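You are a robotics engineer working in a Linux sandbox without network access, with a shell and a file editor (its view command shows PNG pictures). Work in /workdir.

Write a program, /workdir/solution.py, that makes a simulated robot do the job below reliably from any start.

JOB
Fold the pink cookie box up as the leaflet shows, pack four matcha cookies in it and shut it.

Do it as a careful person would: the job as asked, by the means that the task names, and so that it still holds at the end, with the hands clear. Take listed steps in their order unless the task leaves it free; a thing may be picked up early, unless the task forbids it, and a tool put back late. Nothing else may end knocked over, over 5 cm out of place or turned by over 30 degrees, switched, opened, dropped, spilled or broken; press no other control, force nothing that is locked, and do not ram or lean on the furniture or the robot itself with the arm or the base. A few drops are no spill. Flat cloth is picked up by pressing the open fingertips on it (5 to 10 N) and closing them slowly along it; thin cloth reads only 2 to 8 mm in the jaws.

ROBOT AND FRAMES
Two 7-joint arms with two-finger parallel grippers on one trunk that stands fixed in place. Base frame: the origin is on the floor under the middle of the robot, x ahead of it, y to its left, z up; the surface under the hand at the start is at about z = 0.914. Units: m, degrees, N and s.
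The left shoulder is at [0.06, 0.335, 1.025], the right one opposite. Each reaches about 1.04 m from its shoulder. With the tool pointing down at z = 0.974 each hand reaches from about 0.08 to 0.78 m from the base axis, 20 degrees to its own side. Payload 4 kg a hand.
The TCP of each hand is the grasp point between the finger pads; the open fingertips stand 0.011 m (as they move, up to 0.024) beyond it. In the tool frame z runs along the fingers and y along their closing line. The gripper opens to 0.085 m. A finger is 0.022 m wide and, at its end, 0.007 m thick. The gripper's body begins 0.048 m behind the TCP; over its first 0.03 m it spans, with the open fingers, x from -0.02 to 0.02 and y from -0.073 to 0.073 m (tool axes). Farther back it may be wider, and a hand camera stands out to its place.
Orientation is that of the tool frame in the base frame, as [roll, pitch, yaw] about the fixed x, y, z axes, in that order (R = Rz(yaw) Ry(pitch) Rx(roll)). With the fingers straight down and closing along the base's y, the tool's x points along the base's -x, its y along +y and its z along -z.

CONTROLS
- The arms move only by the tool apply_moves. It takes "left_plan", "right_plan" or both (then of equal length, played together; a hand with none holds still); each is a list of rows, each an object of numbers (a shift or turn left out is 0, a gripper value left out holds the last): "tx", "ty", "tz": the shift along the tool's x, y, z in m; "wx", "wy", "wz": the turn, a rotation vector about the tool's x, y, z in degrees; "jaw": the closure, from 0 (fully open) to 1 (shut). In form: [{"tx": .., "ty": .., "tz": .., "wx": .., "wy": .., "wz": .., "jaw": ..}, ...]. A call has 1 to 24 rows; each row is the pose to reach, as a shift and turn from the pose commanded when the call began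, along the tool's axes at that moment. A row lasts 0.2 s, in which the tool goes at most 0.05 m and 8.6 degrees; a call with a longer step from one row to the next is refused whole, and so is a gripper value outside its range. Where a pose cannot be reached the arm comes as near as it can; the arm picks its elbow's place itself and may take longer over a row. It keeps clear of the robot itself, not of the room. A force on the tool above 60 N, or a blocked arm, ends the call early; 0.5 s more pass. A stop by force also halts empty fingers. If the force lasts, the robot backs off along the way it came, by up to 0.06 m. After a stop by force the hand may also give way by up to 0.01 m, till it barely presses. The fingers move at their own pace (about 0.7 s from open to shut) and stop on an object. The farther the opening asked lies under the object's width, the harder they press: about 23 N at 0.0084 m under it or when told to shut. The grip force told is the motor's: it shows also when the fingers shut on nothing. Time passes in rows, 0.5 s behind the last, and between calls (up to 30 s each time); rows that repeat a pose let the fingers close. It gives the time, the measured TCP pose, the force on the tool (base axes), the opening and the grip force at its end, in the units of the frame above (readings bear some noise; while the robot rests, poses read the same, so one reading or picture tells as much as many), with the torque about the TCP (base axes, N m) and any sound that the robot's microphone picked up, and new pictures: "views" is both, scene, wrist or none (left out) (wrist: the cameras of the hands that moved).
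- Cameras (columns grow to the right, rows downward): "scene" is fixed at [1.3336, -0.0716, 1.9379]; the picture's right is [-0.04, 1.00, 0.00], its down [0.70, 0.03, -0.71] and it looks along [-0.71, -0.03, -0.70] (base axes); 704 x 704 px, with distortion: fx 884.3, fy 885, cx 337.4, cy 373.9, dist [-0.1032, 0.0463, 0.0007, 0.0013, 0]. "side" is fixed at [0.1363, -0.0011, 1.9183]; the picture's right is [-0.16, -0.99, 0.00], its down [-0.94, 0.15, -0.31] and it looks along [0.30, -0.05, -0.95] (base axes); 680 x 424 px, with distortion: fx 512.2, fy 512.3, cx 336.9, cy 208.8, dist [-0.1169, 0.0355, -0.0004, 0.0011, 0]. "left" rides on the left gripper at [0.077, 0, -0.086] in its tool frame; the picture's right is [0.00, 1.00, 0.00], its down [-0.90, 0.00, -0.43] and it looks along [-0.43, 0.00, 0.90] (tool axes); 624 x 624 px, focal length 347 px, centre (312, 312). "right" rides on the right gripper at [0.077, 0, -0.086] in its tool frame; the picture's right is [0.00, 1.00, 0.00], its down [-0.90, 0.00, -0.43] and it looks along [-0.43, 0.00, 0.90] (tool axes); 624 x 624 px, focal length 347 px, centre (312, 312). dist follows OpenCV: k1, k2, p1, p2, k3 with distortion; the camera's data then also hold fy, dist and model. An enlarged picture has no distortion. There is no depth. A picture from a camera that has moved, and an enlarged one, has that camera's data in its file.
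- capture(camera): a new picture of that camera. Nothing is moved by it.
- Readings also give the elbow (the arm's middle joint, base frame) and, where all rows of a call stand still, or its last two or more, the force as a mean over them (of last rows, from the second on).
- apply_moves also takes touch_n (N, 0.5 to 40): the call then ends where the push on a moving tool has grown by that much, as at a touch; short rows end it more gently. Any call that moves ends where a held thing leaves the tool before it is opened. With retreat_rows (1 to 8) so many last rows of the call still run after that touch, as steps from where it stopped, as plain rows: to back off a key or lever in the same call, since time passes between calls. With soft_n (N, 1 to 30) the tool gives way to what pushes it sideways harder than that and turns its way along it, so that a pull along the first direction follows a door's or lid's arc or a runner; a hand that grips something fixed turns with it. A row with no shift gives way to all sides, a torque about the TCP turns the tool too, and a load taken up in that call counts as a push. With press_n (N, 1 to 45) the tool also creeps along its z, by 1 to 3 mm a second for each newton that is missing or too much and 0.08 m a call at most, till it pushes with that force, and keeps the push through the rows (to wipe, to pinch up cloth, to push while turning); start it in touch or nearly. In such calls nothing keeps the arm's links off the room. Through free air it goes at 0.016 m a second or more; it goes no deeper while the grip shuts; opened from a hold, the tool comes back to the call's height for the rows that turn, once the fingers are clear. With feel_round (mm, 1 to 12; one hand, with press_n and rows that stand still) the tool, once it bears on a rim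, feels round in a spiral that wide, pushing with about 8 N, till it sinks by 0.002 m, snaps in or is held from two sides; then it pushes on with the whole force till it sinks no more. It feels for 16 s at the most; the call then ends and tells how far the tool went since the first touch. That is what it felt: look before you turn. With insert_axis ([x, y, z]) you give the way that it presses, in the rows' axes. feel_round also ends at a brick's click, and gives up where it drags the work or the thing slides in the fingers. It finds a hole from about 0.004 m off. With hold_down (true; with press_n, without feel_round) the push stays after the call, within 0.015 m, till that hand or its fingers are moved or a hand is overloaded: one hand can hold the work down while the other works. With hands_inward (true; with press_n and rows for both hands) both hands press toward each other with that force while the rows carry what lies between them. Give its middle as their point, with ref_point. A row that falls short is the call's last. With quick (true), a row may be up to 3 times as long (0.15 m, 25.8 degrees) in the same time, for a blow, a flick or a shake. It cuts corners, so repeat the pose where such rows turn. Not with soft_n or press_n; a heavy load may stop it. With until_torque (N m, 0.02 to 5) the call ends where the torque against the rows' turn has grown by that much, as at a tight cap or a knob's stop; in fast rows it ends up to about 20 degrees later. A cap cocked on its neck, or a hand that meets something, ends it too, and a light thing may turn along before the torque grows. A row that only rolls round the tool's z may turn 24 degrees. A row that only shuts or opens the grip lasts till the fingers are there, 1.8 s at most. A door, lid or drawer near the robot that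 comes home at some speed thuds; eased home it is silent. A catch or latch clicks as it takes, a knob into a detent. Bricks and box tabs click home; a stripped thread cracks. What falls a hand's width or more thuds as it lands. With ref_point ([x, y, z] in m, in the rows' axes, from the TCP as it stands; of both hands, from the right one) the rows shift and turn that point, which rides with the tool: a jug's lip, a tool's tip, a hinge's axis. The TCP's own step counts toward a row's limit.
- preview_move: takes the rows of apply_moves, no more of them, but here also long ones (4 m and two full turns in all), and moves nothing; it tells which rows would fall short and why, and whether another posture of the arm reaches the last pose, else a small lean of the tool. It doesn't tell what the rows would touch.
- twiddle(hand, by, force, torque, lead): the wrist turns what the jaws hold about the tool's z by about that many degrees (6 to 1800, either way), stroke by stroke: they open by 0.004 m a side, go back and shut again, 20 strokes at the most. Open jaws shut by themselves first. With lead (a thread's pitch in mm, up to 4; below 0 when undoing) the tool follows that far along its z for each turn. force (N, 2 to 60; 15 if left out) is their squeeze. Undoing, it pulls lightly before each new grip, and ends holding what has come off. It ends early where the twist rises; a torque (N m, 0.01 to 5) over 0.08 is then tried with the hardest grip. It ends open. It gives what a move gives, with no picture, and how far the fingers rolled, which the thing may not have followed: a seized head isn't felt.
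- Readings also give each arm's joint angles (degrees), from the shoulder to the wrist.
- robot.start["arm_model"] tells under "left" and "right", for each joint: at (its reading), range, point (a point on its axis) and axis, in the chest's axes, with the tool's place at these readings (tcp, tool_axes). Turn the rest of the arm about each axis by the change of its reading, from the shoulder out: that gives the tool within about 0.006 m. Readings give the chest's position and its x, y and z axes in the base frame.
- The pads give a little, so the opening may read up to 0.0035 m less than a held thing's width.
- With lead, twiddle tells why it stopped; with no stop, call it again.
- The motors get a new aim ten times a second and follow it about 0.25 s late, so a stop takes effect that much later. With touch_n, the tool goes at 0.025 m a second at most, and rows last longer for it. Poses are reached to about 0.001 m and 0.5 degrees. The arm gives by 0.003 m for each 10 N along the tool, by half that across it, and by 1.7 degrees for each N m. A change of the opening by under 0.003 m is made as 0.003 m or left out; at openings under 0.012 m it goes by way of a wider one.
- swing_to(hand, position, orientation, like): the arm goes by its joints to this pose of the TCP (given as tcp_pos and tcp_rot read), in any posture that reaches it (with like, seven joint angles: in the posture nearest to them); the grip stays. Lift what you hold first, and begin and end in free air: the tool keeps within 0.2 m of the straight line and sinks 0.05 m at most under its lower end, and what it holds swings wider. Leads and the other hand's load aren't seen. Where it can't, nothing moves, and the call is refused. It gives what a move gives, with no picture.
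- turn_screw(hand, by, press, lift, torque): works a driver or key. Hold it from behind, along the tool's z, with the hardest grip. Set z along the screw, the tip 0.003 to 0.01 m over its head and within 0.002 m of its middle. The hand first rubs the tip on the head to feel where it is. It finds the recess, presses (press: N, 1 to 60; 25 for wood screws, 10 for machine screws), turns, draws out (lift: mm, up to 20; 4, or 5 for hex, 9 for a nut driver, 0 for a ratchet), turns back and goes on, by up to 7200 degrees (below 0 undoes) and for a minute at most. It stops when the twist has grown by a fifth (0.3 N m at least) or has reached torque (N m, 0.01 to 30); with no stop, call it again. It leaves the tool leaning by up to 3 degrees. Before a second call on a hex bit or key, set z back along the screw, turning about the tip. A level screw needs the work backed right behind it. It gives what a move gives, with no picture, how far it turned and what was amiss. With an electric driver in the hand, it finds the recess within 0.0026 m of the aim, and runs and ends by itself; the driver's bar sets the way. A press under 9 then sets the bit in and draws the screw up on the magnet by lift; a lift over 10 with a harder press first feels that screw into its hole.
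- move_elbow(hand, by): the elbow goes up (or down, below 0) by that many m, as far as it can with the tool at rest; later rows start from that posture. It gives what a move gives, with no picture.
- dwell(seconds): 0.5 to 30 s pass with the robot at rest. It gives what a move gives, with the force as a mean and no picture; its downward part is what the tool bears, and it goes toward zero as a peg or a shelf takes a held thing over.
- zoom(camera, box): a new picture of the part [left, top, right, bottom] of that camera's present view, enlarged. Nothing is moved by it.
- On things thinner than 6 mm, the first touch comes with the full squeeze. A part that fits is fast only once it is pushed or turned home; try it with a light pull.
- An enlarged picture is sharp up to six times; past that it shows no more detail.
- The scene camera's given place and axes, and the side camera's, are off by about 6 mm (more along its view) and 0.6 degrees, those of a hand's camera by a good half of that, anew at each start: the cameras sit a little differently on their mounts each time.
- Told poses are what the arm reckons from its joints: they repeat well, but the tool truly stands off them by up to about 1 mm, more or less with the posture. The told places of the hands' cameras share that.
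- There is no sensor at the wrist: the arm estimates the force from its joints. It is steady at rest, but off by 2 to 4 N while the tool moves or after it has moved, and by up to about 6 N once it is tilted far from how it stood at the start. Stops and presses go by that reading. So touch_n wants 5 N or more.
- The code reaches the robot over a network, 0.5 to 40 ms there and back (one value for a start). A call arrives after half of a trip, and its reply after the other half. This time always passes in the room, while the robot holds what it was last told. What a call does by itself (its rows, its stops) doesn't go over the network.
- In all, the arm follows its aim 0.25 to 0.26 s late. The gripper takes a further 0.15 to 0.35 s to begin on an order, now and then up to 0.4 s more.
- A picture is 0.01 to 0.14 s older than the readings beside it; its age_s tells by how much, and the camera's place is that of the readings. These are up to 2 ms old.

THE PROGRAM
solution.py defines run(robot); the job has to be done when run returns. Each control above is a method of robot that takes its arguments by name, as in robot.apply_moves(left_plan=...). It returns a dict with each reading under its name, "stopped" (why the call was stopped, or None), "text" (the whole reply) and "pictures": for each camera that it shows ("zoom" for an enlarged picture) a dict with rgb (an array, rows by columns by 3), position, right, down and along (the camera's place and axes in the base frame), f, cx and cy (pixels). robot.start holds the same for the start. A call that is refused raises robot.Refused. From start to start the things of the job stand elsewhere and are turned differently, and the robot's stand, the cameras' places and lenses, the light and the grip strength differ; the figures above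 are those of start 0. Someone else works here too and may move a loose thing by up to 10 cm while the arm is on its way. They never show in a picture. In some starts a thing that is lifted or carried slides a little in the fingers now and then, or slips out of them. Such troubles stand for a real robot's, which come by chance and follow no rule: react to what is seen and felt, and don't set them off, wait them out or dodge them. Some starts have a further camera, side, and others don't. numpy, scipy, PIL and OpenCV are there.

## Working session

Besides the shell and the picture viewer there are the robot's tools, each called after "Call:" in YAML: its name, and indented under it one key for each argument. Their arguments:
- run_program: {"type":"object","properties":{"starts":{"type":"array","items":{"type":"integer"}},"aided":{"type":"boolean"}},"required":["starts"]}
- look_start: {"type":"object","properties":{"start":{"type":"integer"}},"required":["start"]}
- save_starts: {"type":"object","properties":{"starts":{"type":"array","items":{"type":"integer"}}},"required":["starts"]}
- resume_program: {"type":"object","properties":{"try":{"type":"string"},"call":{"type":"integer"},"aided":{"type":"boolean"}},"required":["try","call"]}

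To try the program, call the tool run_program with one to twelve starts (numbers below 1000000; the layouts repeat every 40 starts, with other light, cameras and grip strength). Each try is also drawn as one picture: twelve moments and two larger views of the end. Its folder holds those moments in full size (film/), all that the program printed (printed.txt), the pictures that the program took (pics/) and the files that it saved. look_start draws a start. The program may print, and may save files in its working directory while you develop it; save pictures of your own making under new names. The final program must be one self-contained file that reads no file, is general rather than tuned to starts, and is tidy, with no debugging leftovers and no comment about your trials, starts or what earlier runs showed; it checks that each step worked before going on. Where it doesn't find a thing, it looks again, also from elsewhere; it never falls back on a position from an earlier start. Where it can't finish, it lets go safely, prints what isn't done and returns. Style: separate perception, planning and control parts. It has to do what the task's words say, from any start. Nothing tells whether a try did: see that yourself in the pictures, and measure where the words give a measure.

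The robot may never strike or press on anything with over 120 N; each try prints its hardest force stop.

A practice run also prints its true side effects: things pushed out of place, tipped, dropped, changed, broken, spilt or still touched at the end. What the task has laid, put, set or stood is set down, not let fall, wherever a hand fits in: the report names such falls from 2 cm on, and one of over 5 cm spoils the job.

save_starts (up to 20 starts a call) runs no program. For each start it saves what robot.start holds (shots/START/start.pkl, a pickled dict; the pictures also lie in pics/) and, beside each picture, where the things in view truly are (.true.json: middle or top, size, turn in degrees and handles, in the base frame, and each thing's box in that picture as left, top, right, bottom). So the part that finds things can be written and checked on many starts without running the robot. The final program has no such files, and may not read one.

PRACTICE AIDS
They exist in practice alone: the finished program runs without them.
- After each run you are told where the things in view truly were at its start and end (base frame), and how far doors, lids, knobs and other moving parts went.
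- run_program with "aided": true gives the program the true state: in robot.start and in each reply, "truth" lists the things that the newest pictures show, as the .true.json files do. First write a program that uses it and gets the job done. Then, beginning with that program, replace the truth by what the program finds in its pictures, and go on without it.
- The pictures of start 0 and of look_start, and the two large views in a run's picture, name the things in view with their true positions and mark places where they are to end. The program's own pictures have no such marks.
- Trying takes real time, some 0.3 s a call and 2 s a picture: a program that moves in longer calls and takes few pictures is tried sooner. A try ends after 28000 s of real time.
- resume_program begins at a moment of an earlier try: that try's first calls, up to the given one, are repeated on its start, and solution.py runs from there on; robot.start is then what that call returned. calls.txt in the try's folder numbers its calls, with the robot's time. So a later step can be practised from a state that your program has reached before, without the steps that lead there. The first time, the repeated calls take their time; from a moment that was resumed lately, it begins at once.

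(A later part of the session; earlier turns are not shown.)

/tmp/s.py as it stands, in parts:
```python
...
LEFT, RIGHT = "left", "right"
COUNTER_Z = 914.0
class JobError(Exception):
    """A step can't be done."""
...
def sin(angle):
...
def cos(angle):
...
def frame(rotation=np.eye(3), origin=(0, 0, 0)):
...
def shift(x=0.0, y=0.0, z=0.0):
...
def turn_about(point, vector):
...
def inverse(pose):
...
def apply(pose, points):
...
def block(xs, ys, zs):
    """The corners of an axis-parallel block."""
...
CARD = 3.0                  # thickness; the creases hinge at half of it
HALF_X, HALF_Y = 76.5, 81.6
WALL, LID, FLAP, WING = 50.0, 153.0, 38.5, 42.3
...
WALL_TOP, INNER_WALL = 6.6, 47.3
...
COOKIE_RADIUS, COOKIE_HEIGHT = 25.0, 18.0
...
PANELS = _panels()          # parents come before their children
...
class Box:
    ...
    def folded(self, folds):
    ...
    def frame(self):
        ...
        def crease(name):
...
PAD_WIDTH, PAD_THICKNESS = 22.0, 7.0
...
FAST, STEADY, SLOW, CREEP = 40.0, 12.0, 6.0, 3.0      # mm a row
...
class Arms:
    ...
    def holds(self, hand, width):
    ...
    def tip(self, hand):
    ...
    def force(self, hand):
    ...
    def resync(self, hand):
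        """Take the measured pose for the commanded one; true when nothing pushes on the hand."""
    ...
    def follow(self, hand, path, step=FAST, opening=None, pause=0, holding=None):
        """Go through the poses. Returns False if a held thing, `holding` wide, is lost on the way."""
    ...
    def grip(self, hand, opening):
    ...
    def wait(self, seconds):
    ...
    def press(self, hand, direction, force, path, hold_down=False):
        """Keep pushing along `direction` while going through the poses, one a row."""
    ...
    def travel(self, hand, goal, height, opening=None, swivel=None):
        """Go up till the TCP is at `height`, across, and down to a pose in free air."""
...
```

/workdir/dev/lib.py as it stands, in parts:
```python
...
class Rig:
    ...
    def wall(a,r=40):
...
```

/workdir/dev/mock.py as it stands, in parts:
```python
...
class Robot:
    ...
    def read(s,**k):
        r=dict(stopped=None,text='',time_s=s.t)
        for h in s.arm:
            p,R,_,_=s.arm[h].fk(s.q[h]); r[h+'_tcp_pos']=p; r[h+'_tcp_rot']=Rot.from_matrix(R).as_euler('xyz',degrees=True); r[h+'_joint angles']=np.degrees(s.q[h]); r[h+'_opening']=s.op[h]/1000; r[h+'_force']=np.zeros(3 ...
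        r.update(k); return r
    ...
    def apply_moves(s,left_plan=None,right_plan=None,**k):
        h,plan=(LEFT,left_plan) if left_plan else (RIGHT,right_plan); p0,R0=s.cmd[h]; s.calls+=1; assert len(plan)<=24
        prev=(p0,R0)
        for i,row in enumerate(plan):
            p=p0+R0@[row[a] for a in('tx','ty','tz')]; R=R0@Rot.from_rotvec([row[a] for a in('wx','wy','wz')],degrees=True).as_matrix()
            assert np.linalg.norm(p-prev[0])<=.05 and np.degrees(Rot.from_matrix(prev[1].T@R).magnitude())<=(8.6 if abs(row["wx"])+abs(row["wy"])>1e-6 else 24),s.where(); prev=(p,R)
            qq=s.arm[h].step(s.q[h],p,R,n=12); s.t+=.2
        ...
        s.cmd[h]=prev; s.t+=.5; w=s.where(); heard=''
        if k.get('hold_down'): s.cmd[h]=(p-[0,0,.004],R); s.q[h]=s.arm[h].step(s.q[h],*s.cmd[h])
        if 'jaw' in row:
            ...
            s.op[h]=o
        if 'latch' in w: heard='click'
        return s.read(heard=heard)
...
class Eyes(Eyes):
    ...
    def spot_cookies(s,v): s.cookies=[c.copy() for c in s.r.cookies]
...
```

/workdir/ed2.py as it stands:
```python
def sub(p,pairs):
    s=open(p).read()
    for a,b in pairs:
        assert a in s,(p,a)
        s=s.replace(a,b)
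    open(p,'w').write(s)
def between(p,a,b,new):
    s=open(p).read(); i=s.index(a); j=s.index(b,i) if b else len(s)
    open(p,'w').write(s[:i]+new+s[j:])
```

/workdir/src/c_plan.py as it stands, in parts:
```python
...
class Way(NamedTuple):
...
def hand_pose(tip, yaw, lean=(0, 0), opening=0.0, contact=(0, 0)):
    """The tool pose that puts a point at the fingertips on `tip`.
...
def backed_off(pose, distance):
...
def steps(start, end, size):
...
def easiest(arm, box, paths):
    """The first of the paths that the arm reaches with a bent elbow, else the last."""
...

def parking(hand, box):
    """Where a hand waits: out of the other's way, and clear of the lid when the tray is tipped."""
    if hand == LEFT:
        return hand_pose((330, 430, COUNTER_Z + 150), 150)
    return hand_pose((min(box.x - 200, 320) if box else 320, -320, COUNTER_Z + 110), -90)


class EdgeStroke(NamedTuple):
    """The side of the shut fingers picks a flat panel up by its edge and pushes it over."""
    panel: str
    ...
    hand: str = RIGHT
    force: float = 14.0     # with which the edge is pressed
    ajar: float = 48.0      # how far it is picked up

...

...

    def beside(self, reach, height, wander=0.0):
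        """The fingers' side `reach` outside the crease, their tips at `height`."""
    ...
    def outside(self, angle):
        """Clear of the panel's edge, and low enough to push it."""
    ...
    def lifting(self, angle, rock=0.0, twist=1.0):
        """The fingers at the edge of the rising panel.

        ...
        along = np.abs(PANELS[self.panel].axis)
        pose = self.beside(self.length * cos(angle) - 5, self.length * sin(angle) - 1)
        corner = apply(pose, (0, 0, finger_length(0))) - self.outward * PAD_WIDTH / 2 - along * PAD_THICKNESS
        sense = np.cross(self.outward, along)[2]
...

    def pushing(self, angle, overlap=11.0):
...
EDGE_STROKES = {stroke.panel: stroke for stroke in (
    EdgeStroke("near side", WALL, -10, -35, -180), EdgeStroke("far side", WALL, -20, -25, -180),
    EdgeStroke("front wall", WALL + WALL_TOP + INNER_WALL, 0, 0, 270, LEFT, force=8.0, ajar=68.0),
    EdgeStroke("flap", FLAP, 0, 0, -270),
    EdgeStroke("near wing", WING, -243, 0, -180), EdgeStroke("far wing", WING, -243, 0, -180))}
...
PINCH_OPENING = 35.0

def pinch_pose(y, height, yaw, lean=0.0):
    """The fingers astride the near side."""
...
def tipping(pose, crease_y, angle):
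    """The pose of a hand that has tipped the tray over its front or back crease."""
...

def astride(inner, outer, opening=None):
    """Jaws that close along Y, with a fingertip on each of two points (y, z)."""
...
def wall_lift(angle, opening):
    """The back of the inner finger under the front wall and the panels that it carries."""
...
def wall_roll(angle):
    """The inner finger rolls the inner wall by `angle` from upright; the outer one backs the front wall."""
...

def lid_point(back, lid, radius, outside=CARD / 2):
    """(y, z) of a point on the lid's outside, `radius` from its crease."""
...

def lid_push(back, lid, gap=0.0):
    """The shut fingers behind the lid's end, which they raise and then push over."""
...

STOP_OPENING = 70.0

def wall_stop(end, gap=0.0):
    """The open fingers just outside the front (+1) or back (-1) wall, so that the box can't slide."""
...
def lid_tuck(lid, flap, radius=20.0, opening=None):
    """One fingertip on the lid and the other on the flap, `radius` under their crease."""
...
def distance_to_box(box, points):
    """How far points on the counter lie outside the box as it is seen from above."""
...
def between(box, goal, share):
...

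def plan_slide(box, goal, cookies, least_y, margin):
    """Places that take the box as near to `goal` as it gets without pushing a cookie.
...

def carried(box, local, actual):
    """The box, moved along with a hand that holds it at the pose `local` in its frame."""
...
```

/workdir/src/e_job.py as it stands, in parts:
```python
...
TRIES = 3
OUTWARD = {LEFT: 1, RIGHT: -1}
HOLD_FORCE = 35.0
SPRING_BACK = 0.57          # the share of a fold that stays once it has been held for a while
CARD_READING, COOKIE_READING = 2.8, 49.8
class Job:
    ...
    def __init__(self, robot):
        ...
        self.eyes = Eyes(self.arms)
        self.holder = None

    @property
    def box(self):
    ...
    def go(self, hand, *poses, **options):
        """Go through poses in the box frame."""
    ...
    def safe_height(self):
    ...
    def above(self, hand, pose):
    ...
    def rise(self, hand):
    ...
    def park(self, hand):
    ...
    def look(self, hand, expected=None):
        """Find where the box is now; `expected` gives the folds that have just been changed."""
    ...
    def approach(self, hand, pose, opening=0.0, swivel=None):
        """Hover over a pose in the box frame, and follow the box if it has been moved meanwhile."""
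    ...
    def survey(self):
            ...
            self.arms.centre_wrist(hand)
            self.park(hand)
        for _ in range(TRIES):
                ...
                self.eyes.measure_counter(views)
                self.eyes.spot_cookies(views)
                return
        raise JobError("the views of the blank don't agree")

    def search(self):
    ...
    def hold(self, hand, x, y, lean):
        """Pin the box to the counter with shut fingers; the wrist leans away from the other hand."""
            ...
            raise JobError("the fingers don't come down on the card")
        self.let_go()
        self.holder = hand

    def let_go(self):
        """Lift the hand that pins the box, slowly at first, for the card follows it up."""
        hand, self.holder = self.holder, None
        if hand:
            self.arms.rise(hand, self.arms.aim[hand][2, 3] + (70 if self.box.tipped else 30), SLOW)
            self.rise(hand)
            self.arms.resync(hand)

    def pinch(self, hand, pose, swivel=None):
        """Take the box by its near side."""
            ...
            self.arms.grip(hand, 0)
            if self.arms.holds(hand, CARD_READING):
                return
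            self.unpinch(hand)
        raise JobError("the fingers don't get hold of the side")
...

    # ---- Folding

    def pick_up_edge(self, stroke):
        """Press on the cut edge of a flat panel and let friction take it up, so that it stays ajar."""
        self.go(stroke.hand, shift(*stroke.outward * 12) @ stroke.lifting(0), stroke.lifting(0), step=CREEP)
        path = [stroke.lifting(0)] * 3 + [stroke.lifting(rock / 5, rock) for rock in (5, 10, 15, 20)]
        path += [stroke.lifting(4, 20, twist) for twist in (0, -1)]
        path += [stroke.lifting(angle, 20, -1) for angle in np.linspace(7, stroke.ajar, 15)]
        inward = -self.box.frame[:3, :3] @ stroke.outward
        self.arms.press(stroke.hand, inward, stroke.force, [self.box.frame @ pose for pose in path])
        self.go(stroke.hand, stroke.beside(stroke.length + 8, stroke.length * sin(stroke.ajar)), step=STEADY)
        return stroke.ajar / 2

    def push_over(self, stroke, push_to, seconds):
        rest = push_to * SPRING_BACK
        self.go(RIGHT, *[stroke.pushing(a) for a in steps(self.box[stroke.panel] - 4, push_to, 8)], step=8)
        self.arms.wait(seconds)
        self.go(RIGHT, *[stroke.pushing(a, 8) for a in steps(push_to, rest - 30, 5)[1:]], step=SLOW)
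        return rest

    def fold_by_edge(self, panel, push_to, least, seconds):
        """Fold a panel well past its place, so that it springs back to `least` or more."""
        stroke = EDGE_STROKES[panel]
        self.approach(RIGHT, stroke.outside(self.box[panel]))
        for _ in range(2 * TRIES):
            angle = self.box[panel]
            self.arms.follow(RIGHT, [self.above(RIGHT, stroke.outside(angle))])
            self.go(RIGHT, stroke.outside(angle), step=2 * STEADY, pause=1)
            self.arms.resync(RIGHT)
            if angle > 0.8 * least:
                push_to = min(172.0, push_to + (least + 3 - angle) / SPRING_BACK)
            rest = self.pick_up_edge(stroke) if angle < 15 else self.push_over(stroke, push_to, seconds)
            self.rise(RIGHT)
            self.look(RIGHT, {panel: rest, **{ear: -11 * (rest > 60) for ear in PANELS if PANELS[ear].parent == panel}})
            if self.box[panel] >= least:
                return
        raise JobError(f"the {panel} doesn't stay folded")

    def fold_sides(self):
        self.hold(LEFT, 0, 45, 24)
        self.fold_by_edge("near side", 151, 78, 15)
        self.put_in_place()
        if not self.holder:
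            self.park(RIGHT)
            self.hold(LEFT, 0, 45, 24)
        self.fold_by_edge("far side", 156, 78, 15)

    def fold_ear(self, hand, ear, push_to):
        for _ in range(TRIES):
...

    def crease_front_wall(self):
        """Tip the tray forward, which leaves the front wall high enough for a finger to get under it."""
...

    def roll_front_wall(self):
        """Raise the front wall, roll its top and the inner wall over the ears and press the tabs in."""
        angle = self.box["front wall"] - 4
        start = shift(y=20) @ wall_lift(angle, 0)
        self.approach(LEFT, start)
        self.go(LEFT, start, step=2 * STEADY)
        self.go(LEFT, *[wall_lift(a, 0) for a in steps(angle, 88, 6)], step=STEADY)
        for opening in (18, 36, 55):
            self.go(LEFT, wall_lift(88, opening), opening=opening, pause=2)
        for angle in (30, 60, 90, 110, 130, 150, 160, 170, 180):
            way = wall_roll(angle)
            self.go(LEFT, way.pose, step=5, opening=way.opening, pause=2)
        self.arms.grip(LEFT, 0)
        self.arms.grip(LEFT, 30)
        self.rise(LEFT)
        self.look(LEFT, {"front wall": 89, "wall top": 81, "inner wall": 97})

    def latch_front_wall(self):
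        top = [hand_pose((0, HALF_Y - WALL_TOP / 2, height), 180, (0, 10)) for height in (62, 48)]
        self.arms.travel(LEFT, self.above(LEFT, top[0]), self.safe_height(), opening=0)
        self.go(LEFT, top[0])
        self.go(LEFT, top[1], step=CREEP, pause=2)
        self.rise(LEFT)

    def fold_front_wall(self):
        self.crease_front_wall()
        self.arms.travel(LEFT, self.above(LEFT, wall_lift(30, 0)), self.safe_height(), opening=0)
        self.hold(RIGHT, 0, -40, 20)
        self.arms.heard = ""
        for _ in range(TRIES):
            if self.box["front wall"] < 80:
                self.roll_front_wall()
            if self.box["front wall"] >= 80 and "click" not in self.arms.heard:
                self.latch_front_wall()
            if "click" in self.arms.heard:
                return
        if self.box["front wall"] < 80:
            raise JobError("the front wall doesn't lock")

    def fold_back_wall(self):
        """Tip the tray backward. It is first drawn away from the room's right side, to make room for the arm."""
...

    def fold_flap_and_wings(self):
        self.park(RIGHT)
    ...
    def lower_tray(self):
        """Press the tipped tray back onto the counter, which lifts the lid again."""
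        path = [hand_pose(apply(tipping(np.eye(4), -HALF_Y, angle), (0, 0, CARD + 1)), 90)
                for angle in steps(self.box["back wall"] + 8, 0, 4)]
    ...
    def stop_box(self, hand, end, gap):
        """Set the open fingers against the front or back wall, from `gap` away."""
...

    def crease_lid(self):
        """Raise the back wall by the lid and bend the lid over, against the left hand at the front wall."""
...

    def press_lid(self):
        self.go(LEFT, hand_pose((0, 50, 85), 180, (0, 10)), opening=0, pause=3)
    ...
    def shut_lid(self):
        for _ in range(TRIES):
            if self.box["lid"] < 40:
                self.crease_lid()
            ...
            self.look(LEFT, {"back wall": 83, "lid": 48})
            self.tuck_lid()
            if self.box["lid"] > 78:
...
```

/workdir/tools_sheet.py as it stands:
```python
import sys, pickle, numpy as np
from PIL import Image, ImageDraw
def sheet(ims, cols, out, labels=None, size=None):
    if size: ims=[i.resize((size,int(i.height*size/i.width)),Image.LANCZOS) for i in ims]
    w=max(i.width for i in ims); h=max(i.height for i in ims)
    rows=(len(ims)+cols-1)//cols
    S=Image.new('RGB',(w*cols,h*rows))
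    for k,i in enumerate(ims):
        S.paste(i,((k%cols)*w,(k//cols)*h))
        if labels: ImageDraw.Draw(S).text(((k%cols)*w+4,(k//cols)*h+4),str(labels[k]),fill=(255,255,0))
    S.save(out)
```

```bash
cd /workdir && python3 tr.py 036_start15 674 760 lr | cut -c1-150; ls runs/036_start15/film; python3 - <<'E'
import pickle,cv2,numpy as np,sys
sys.path.insert(0,'.')
from tools_sheet import *
f=open('runs/036_start15/pictures.pkl','rb');P=[]
while True:
    try: P.append(pickle.load(f))
    except EOFError: break
S=[p for p in P if 715<p['reading']['time_s']<752]
ims=[Image.fromarray((255*(cv2.imdecode(p['rgb'],1)/255)**.7).astype(np.uint8)) for p in S]
sheet(ims,4,'v/a.png',['%s %.0f'%(p['name'],p['reading']['time_s']) for p in S],400)
E
```

```text
675.2 approach L -0.2 101.6 198.8 F[-1, -1, -2] o70.7 R -198.0 -187.4 111.6 F[-2, 1, 0] o0.0
677.4 stop_box L 0.2 102.2 25.1 F[0, -2, 0] o70.7 R -198.2 -187.1 111.6 F[-1, 1, 0] o0.0
678.3 stop_box L 0.0 92.7 25.3 F[1, 0, -1] o70.7 R -198.2 -187.1 111.6 F[-1, 1, 0] o0.0
679.2 approach L 0.1 92.9 25.6 F[1, 0, -1] o70.7 R -198.7 -187.6 185.7 F[0, 0, 1] o0.0
685.2 approach L 0.1 92.9 25.5 F[0, -1, -1] o70.7 R 0.4 -293.2 187.1 F[-1, 2, 0] o0.0
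686.0 approach L 0.0 92.9 25.6 F[0, -1, -1] o70.7 R 0.4 -293.2 187.0 F[-1, 2, 0] o0.0
687.5 approach L 0.0 92.9 25.6 F[0, -1, -1] o70.7 R 0.2 -293.2 186.8 F[-2, 2, -1] o0.0
688.9 crease_lid L 0.2 93.1 25.6 F[0, -1, -1] o70.7 R -0.0 -292.9 100.9 F[-2, 1, 1] o0.0
694.2 crease_lid L 0.3 93.1 25.6 F[0, 0, -1] o70.7 R 0.0 -115.6 186.0 F[-2, 2, 0] o0.0
699.5 crease_lid L 0.3 93.1 25.6 F[0, -1, -1] o70.7 R -0.7 40.9 81.8 F[0, 2, 0] o0.0
712.0 crease_lid L 0.3 93.1 25.6 F[0, -1, -1] o70.7 R -0.4 40.6 82.6 F[0, 2, 0] o0.0
717.3 crease_lid L 0.3 93.1 25.6 F[0, 0, -1] o70.7 R -0.2 -86.5 179.7 F[-2, 1, 1] o0.0
719.0 crease_lid L 0.3 93.0 25.6 F[0, 0, -1] o70.7 R 0.1 -127.1 179.7 F[-1, 1, 0] o0.0
720.0 approach L 0.1 92.8 25.6 F[1, 0, -1] o70.7 R 0.1 -127.2 230.6 F[0, 2, 2] o0.0
721.1 approach L 0.5 92.1 25.7 F[0, 1, -1] o70.7 R 0.1 -135.3 239.1 F[-1, 2, 2] o69.9
723.4 stop_box L 0.4 92.2 25.7 F[0, 0, -1] o70.7 R -0.4 -135.2 27.6 F[-2, 2, 0] o69.9
725.1 stop_box L 0.5 92.6 25.6 F[0, 1, -1] o70.7 R -0.1 -94.4 28.7 F[0, -1, 2] o70.5
727.4 shut_lid L 0.1 137.5 175.0 F[0, -2, -1] o70.7 R -0.2 -93.9 28.0 F[0, 1, 1] o70.5
728.4 approach L 0.4 121.6 235.3 F[0, -1, -2] o70.7 R 0.9 -109.2 27.9 F[0, 1, 1] o70.5
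732.5 approach L -0.4 14.3 231.8 F[-1, -1, -1] o70.7 R 0.9 -109.2 27.7 F[0, 1, 0] o69.9
734.1 approach L -0.6 13.9 231.3 F[-1, -1, 0] o70.7 R 0.9 -109.2 28.0 F[1, 1, 1] o70.5
737.8 tuck_lid L -0.3 68.6 105.8 F[1, -1, 0] o70.7 R 0.9 -109.9 27.7 F[0, 1, 0] o69.9
740.1 tuck_lid L 0.5 57.8 101.9 F[-1, -1, 0] o42.9 R 0.9 -109.8 27.7 F[1, 1, 0] o69.9
741.4 tuck_lid L 0.6 54.8 97.5 F[-1, -2, 1] o36.7 R 0.9 -109.9 27.9 F[0, 1, 0] o70.5
742.7 tuck_lid L 0.5 51.0 93.1 F[0, 0, -1] o29.7 R 0.9 -109.6 27.7 F[0, 0, 0] o69.9
744.2 tuck_lid L 0.7 53.5 81.7 F[-1, -1, 1] o29.7 R 0.9 -109.8 27.9 F[0, 0, 0] o70.5
745.7 tuck_lid L 0.8 56.1 69.2 F[0, -1, 1] o29.7 R 0.9 -109.8 27.9 F[0, 1, 0] o70.5
747.0 tuck_lid L 0.3 59.8 64.0 F[-1, -2, -1] o29.7 R 0.9 -109.7 27.7 F[1, 1, 0] o69.9
748.3 tuck_lid L 0.7 70.4 61.4 F[-1, -3, 0] o50.8 R 0.9 -109.7 27.7 F[1, 1, 0] o69.9
749.8 tuck_lid L 0.4 70.5 91.9 F[-1, 0, -2] o50.8 R 0.9 -109.7 27.7 F[0, 0, 0] o69.9
751.1 rise L 0.6 70.9 228.6 F[-1, 0, -1] o50.8 R 0.9 -109.7 27.7 F[1, 0, 0] o69.9
752.3 shut_lid L 1.2 69.6 228.6 F[-1, 0, 0] o50.8 R 0.5 -138.8 28.2 F[0, 1, 0] o70.5
754.0 park L 1.3 69.6 228.6 F[-1, 0, 0] o50.8 R -0.0 -138.6 232.5 F[-1, 1, 0] o69.9
759.3 park L 0.9 69.6 228.7 F[-1, -1, 0] o50.8 R -185.4 -198.3 223.7 F[-1, 0, 3] o0.0
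00_0s.png
01_62s.png
02_150s.png
03_261s.png
04_425s.png
05_514s.png
06_583s.png
07_651s.png
08_766s.png
09_826s.png
10_874s.png
11_896s.png
```

View /workdir/v/a.png

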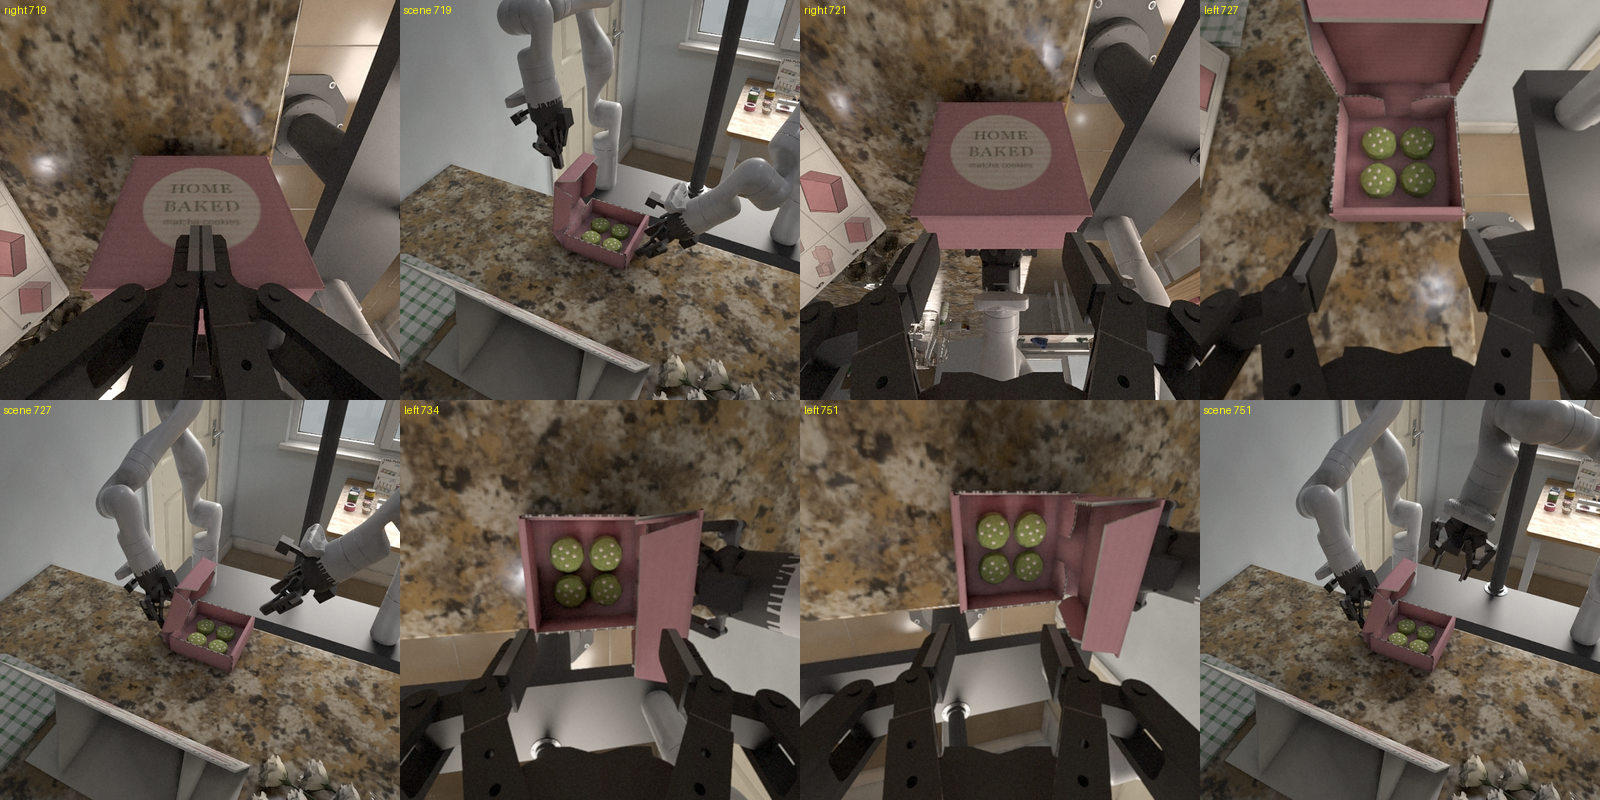

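```bash
cd /workdir && cp -r src /tmp/src_v1 && python3 - <<'E'
from ed2 import *
P='src/c_plan.py'
between(P,'def parking','class EdgeStroke','''def parking(hand, box):
    """Where a hand waits, out of the other's way."""
    if hand == LEFT:
        return hand_pose((330, 430, COUNTER_Z + 150), 150)
    return hand_pose((340, min(-330, box.y - 230) if box else -330, COUNTER_Z + 230), -130)


''')
sub(P,[('''    force: float = 14.0     # with which the edge is pressed
''','''    force: float = 14.0     # on the edge; 0 for a row of panels, which curls and so sets the force itself
'''),
('270, LEFT, force=8.0, ajar=68.0)','270, LEFT, force=0.0, ajar=78.0)'),
('''        pose = self.beside(self.length * cos(angle) - 5, self.length * sin(angle) - 1)
''','''        bite = 5.0 if self.force else np.interp(angle, (5, 30), (3.5, 9))
        pose = self.beside(self.length * cos(angle) - bite, self.length * sin(angle) - 1)
''')])
between(P,'def pinch_pose','def astride','''PINCH = hand_pose((-HALF_X - 0.5, 0, 14), -90)       # the fingers astride the near side


def tray_tip(angle):
    """The motion that tips the tray over its back crease."""
    return turn_about((0, -HALF_Y, CARD / 2), (angle, 0, 0))


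def tray_push(angle, lean, gap=0.0):
    """The fingertips on the outside of the front wall, where they tip the tray by friction."""
    normal = tray_tip(angle)[:3, 1]
    corners = block((-PAD_WIDTH / 2, PAD_WIDTH / 2), (-PAD_THICKNESS, PAD_THICKNESS), (0,))
    stand_off = (corners @ hand_pose((0, 0, 0), 180, lean)[:3, :3].T @ normal).max()
    bite = np.interp(angle, (0, 90), (7, 4))
    return hand_pose(apply(tray_tip(angle), (0, HALF_Y + CARD / 2 + stand_off - bite + gap, 27)), 180, lean)


''')
between(P,'def lid_point','def lid_point','''def wall_gather(gap):
    """Wide jaws over a front wall that is already curled; the outer finger stands it up."""
    return Way(hand_pose((0, HALF_Y + CARD / 2 + gap, 30), 180, (0, 40), 80, (0, 40)), 80)


''')
between(P,'def lid_push','STOP_OPENING','''def lid_push(back, lid, radius=LID - 16, gap=0.0):
    """The shut fingers behind the lid, which they raise by its end and then push over."""
    if back + lid < 75:
        y, z = lid_point(back, lid, LID) + 16 * np.array([sin(25), -cos(25)])
    else:
        y, z = lid_point(back, lid, radius)
    return hand_pose((0, y - gap, z), -270, (0, -25), contact=(0, PAD_WIDTH / 2))


''')
J='src/e_job.py'
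sub(J,[('''OUTWARD = {LEFT: 1, RIGHT: -1}
''','''OTHER = {LEFT: RIGHT, RIGHT: LEFT}
OUTWARD = {LEFT: 1, RIGHT: -1}
'''),('''        self.holder = None

    @property''','''        self.holder = None      # the hand that pins the box,
        self.pin = None         # and where
        self.first_y = None     # where the blank lay; the room's right side is clear from there

    @property'''),
('''                self.eyes.spot_cookies(views)
                return
''','''                self.eyes.spot_cookies(views)
                self.first_y = self.box.y
                return
'''),
('''        self.let_go()
        self.holder = hand
''','''        self.let_go()
        self.holder, self.pin = hand, (x, y, lean)

    def keep_hold(self):
        """Pin the box anew if the hold has given way or the box isn't under it as planned."""
        hand = self.holder
        place = apply(inverse(self.box.frame), self.arms.tip(hand))
        if self.arms.force(hand)[2] < HOLD_FORCE / 2 or np.linalg.norm(place[:2] - self.pin[:2]) > 20:
            self.let_go()
            self.park(OTHER[hand])
            self.hold(hand, *self.pin)
'''),
('''            self.arms.rise(hand, self.arms.aim[hand][2, 3] + (70 if self.box.tipped else 30), SLOW)''','''            self.arms.rise(hand, self.arms.aim[hand][2, 3] + 30, SLOW)'''),
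('"""Lift the hand that pins the box, slowly at first, for the card follows it up."""','"""Lift the hand that pins the box, slowly at first."""')])
between(J,'    def pinch(','    # ---- Folding','''    def pinch(self):
        """Take the box by its near side."""
        for _ in range(TRIES):
            self.approach(RIGHT, PINCH, PINCH_OPENING)
            self.go(RIGHT, PINCH, step=STEADY)
            self.arms.grip(RIGHT, 0)
            if self.arms.holds(RIGHT, CARD_READING):
                return
            self.unpinch()
        raise JobError("the fingers don't get hold of the side")

    def unpinch(self):
        self.arms.grip(RIGHT, PINCH_OPENING)
        self.arms.follow(RIGHT, [backed_off(self.arms.aim[RIGHT], 55)], step=STEADY)
        self.rise(RIGHT)

    def slide(self, route):
        """Draw the pinched box through the places of a route."""
        for place in route:
            path = [between(self.box, place, share).frame @ PINCH for share in np.linspace(0, 1, 7)[1:]]
            held = self.arms.follow(RIGHT, path, step=STEADY, holding=CARD_READING)
            self.eyes.box = carried(self.box, PINCH, self.arms.aim[RIGHT])
            if not held:
                return

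    def put_in_place(self, y, margin):
        """Slide the box to where both hands can work on it, as near to `y` as the cookies allow."""
        def route():
            return plan_slide(self.box, self.eyes.counter, self.eyes.cookies, y, self.first_y - 50, margin)

        for _ in range(TRIES):
            if is_near(self.box, route()[-1]):
                return
            self.let_go()
            self.park(LEFT)
            self.pinch()
            self.slide(route())
            self.unpinch()
            self.look(RIGHT)

''')
between(J,'    def pick_up_edge','    def fold_ear(','''    def pick_up_edge(self, stroke):
        """Press on the cut edge of a flat panel and let friction take it up, so that it stays ajar."""
        self.go(stroke.hand, shift(*stroke.outward * 12) @ stroke.lifting(0), stroke.lifting(0), step=CREEP)
        path = [stroke.lifting(0)] * 3 + [stroke.lifting(rock / 5, rock) for rock in (5, 10, 15, 20)]
        path += [stroke.lifting(4, 20, twist) for twist in (0, -1)]
        path += [stroke.lifting(angle, 20, -1) for angle in np.linspace(7, stroke.ajar, 15)]
        if stroke.force:
            inward = -self.box.frame[:3, :3] @ stroke.outward
            self.arms.press(stroke.hand, inward, stroke.force, [self.box.frame @ pose for pose in path])
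        else:
            self.go(stroke.hand, *path, step=STEADY)
            self.arms.wait(4)
        self.go(stroke.hand, stroke.beside(stroke.length + 8, stroke.length * sin(stroke.ajar)), step=STEADY, pause=1)
        self.arms.resync(stroke.hand)
        return stroke.ajar / 2

    def push_over(self, stroke, push_to, seconds):
        rest = push_to * SPRING_BACK
        self.go(stroke.hand, *[stroke.pushing(a) for a in steps(self.box[stroke.panel] - 4, push_to, 8)], step=8)
        self.arms.wait(seconds)
        self.go(stroke.hand, *[stroke.pushing(a, 8) for a in steps(push_to, rest - 30, 5)[1:]], step=SLOW)
        return rest

    def fold_by_edge(self, panel, push_to, least, seconds):
        """Fold a panel well past its place, so that it springs back to `least` or more."""
        stroke = EDGE_STROKES[panel]
        hand = stroke.hand
        if self.box[panel] >= least:
            return
        self.approach(hand, stroke.outside(self.box[panel]))
        for _ in range(2 * TRIES):
            self.keep_hold()
            angle = self.box[panel]
            self.arms.travel(hand, self.above(hand, stroke.outside(angle)), self.safe_height(), opening=0)
            self.go(hand, stroke.outside(angle), step=2 * STEADY)
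            if angle > 0.8 * least:
                push_to = min(172.0, push_to + (least + 3 - angle) / SPRING_BACK)
            rest = self.pick_up_edge(stroke) if angle < 14 or not stroke.force else self.push_over(stroke, push_to, seconds)
            self.rise(hand)
            self.look(hand, {panel: rest, **{ear: -13 * (rest > 60) for ear in PANELS if "ear" in ear.split() and PANELS[ear].parent == panel}})
            if self.box[panel] >= least:
                return
        raise JobError(f"the {panel} doesn't stay folded")

    def fold_sides(self):
        self.hold(LEFT, 0, 45, 24)
        self.fold_by_edge("near side", 151, 78, 15)
        self.put_in_place(max(self.first_y, -100), margin=8)
        if not self.holder:
            self.park(RIGHT)
            self.hold(LEFT, 0, 45, 24)
        self.fold_by_edge("far side", 156, 78, 15)

''')
between(J,'    def crease_front_wall','    def fold_flap_and_wings','''    def roll_front_wall(self):
        """Raise the front wall and roll its top and the inner wall over the ears."""
        if self.box["wall top"] + self.box["inner wall"] < 45:
            angle = self.box["front wall"] - 4
            start = shift(y=20) @ wall_lift(angle, 0)
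            self.approach(LEFT, start)
            self.go(LEFT, start, step=2 * STEADY)
            self.go(LEFT, *[wall_lift(a, 0) for a in steps(angle, 88, 6)], step=STEADY)
            ways = [Way(wall_lift(88, opening), opening) for opening in (18, 36, 55)]
            ways += [wall_roll(angle) for angle in (30, 60, 90)]
        else:
            start = wall_gather(WALL * cos(self.box["front wall"]) + 6)
            self.approach(LEFT, start.pose, start.opening)
            self.go(LEFT, start.pose, step=2 * STEADY)
            ways = [wall_gather(0)]
        for way in ways + [wall_roll(angle) for angle in (110, 130, 150, 160, 170, 180)]:
            self.go(LEFT, way.pose, step=5, opening=way.opening, pause=2)
        self.arms.grip(LEFT, 0)
        self.arms.follow(LEFT, [shift(z=-9) @ self.arms.aim[LEFT]], step=CREEP)
        self.arms.grip(LEFT, 30)
        self.rise(LEFT)

    def latch_front_wall(self):
        """Press on the wall's top, which sends the tabs home."""
        top = hand_pose((0, HALF_Y - WALL_TOP, 58), 180, (0, 10))
        self.arms.travel(LEFT, self.above(LEFT, top), self.safe_height(), opening=0)
        self.go(LEFT, top, step=2 * STEADY)
        self.arms.press(LEFT, (0, 0, -1), 22, [self.arms.aim[LEFT]] * 8)
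        self.rise(LEFT)

    def fold_front_wall(self):
        self.fold_by_edge("front wall", 0, 20, 0)
        self.arms.heard = ""
        for _ in range(TRIES + 1):
            self.keep_hold()
            self.roll_front_wall()
            self.look(LEFT, {"front wall": 90, "wall top": 81, "inner wall": 98})
            if self.box["front wall"] > 80 and self.arms.heard.count("click") < 2:
                self.latch_front_wall()
            if self.box["front wall"] > 80 and self.arms.heard.count("click") >= 2:
                return
        raise JobError("the front wall doesn't lock")

    def fold_back_wall(self):
        """Hold the lid flat and tip the tray over the back crease."""
        self.put_in_place(max(self.first_y + 20, -110), margin=35)
        self.let_go()
        self.hold(RIGHT, 0, -175, 27)
        for _ in range(TRIES):
            first = self.box["back wall"] if self.box.tipped else 0
            angles = steps(max(0, first - 3), 89, 3)
            start, *path = easiest(self.arms.models[LEFT], self.box, (
                [tray_push(angles[0], lean, gap=17)] + [tray_push(angle, lean) for angle in angles]
                for lean in ((0, 20), (-10, 25), (-18, 30), (-25, 35))))
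            self.approach(LEFT, start)
            self.keep_hold()
            self.go(LEFT, start, step=2 * STEADY)
            self.go(LEFT, path[0], step=CREEP)
            self.go(LEFT, *path[1:], step=STEADY)
            self.arms.wait(8)
            back = [pose for pose, angle in zip(path, angles) if angle > 56][::-1]
            self.go(LEFT, *back, shift(y=30, z=30) @ back[-1], step=STEADY)
            self.eyes.box = replace(self.box.folded({"back wall": 48}), tipped=True)
            self.rise(LEFT)
            self.look(LEFT, {"back wall": 48})
            if self.box["back wall"] > 35:
                return
        raise JobError("the back wall doesn't stay folded")

''')
sub(J,[('''        self.park(RIGHT)
        self.hold(LEFT, 0, -185, 27)
        self.eyes.box = replace(self.box, tipped=True)
''','''        self.let_go()
        self.park(RIGHT)
        self.hold(LEFT, 0, -185, 24)
'''),('apply(tipping(np.eye(4), -HALF_Y, angle), (0, 0, CARD + 1))','apply(tray_tip(angle), (0, 0, CARD + 1))'),
('''            if self.arms.holds(hand, CARD_READING):
                self.unpinch(hand)
            self.park(hand)''','''            self.park(hand)'''),('''        self.let_go()
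        for hand in (LEFT, RIGHT):''','''        self.let_go()
        if self.arms.holds(RIGHT, CARD_READING):
            self.unpinch()
        for hand in (LEFT, RIGHT):''')])
between(J,'    def crease_lid','    def press_lid','''    def bend_lid(self):
        """Raise the back wall by the lid and bend the lid over till its wings hook behind the ears."""
        back, lid = self.box["back wall"], self.box["lid"]
        self.stop_box(LEFT, 1, 10)
        self.approach(RIGHT, lid_push(back, lid, gap=35))
        self.go(RIGHT, lid_push(back, lid, gap=35), step=2 * STEADY)
        self.go(RIGHT, *[lid_push(a, lid + 4) for a in steps(back - 2, 90, 5)],
                *[lid_push(90, a, 85) for a in steps(lid + 4, 76, 6)], step=STEADY)
        self.arms.wait(8)
        self.go(RIGHT, lid_push(90, 68, 85), step=CREEP)
        self.go(LEFT, shift(y=35, z=25) @ wall_stop(1), shift(y=60, z=110) @ wall_stop(1))
        self.eyes.box = self.box.folded({"back wall": 84, "lid": 74})

    def take_over_lid(self):
        """The left hand takes over holding the lid down, and the right one goes behind the back wall."""
        ways = [lid_tuck(angle, 62, opening=STOP_OPENING).pose for angle in (56, 63, 69)]
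        self.arms.travel(LEFT, self.above(LEFT, ways[0]), self.safe_height(), STOP_OPENING)
        self.look(LEFT, {"back wall": 84, "lid": 74})
        self.go(LEFT, *ways, step=STEADY)
        self.go(RIGHT, lid_push(90, 45, 75), step=STEADY)
        self.go(RIGHT, shift(z=75) @ wall_stop(-1, 25), wall_stop(-1, 25), step=2 * STEADY, opening=STOP_OPENING)
        self.go(RIGHT, wall_stop(-1), step=SLOW)

    def tuck_lid(self):
        """Bring the lid down with one finger while the other bends the flap in behind the front wall."""
        for way in (lid_tuck(68, 50), lid_tuck(68, 80), lid_tuck(69, 108), lid_tuck(74, 110), lid_tuck(79, 106),
                    lid_tuck(83, 85, 12), lid_tuck(84, 60, 12, 50)):
            self.go(LEFT, way.pose, step=5, opening=way.opening, pause=2)
        self.arms.rise(LEFT, self.arms.aim[LEFT][2, 3] + 30, SLOW)
        self.rise(LEFT)
        self.look(LEFT, {"back wall": 87, "lid": 86, "flap": 90})

''')
between(J,'            if self.box["lid"] < 40:','            self.tuck_lid()','''            self.bend_lid()
            self.take_over_lid()
''')
between(P,'def plan_slide','def carried','''def plan_slide(box, counter, cookies, y, least_y, margin):
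    """Places that take the box to where both hands reach all round it, without pushing a cookie.

    It ends at `y` or as near as leaves `margin` to the cookies, and room for the finger that
    picks up the front wall. Where no way is free, the freest is taken.
    """
    def gaps(place):
        return distance_to_box(place, cookies).min(initial=np.inf) - COOKIE_RADIUS

    def finger_gap(place):
        finger = (place.frame @ EDGE_STROKES["front wall"].outside(0))[:3, 3]
        distances = [np.linalg.norm((cookie - finger)[:2]) for cookie in cookies if place["front wall"] < 20]
        return min(distances, default=np.inf) - COOKIE_RADIUS - 18

    best = None
    x = np.clip(480, counter.edge + 95, counter.edge + 150)
    for end in (replace(box, x=x, y=value, yaw=0.0) for value in steps(y, least_y, 10)):
        for route in ([end], [replace(box, y=min(end.y, box.y)), end]):
            passed = [between(a, b, share) for a, b in zip([box] + route, route) for share in (0.25, 0.5, 0.75, 1)]
            room = min(*map(gaps, passed), gaps(end) - margin, finger_gap(end))
            if room >= 0:
                return route
            if best is None or room > best[0] + 2:
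                best = room, route
    return best[1]


def is_near(box, goal):
    return abs(box.yaw) < 5 and -7 < box.x - goal.x < 20 and -18 < box.y - goal.y < 6


''')
E
sed -i "s/if k.get('hold_down'):/s.down=getattr(s,'down',{}); s.down[h]=bool(k.get('hold_down'))\n        if k.get('hold_down'):/; s/r\[h+'_force'\]=np.zeros(3)/r[h+'_force']=np.array([0,0,35.*getattr(s,'down',{}).get(h,0)])/; s/heard='click'/heard='click click'/" dev/mock.py
export OMP_NUM_THREADS=1 OPENBLAS_NUM_THREADS=1; time python3 dev/mock.py
```

```text
0 t=654 calls=236 pics=95 swings=25 (445,-122,27) (450,-127,0) (450,-102,0)
1 t=659 calls=239 pics=95 swings=22 (653,-160,-20) (545,-100,0) (545,-110,0)
      arms 7 r fold_flap_and_wings/fold_by_edge/push_over
      j4 4 l fold_flap_and_wings/lower_tray
      reach -28 l fold_flap_and_wings/lower_tray
2 t=664 calls=239 pics=95 swings=26 (612,-110,-11) (545,-120,0) (545,-90,0)
      j4 15 l fold_flap_and_wings/lower_tray
3 t=649 calls=236 pics=95 swings=23 (488,-47,7) (480,-77,0) (480,-27,0)
4 t=633 calls=229 pics=93 swings=23 (518,-110,-14) (480,-100,0)
      wall 29 r shut_lid/bend_lid
5 t=663 calls=238 pics=95 swings=27 (512,-203,-8) (480,-186,0) (480,-110,0)
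6 t=658 calls=238 pics=95 swings=25 (480,-193,-30) (480,-157,0) (480,-110,0)
7 t=654 calls=236 pics=95 swings=25 (417,-109,18) (450,-109,0) (450,-89,0)
8 t=659 calls=236 pics=95 swings=27 (527,-97,7) (480,-97,0) (480,-77,0)
9 t=660 calls=237 pics=95 swings=26 (465,-210,-10) (400,-210,0) (400,-120,0)
      arms -2 l fold_flap_and_wings/let_go/rise
10 t=659 calls=239 pics=95 swings=22 (591,-133,-32) (545,-155,0) (545,-110,0)
      arms 7 r fold_flap_and_wings/fold_by_edge/push_over
      j4 14 l fold_flap_and_wings/lower_tray
      reach -39 l fold_flap_and_wings/lower_tray
11 t=646 calls=236 pics=95 swings=22 (479,-3,-11) (450,-3,0) (450,17,0)
12 t=624 calls=228 pics=93 swings=19 (483,-129,0) (400,-119,0)
      arms -2 l fold_flap_and_wings/hold/approach
      wall 28 r shut_lid/bend_lid
13 t=657 calls=236 pics=95 swings=26 (503,-89,-2) (480,-89,0) (480,-69,0)
14 t=667 calls=238 pics=95 swings=26 (635,-144,6) (495,-194,0) (495,-110,0)
15 t=669 calls=238 pics=95 swings=28 (606,-231,-18) (495,-223,0) (495,-129,0)
16 t=661 calls=237 pics=95 swings=27 (530,-106,-20) (495,-118,0) (495,-86,0)
17 t=659 calls=236 pics=95 swings=26 (535,-112,-4) (450,-162,0) (450,-112,0)
      wall 19 r shut_lid/bend_lid
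18 t=667 calls=238 pics=95 swings=27 (496,-177,-15) (450,-207,0) (450,-129,0)
19 t=665 calls=238 pics=95 swings=27 (535,-197,-16) (480,-227,0) (480,-149,0)
      j4 16 l fold_flap_and_wings/lower_tray
real	0m40.973s
user	1m19.944s
sys	0m0.196s
```

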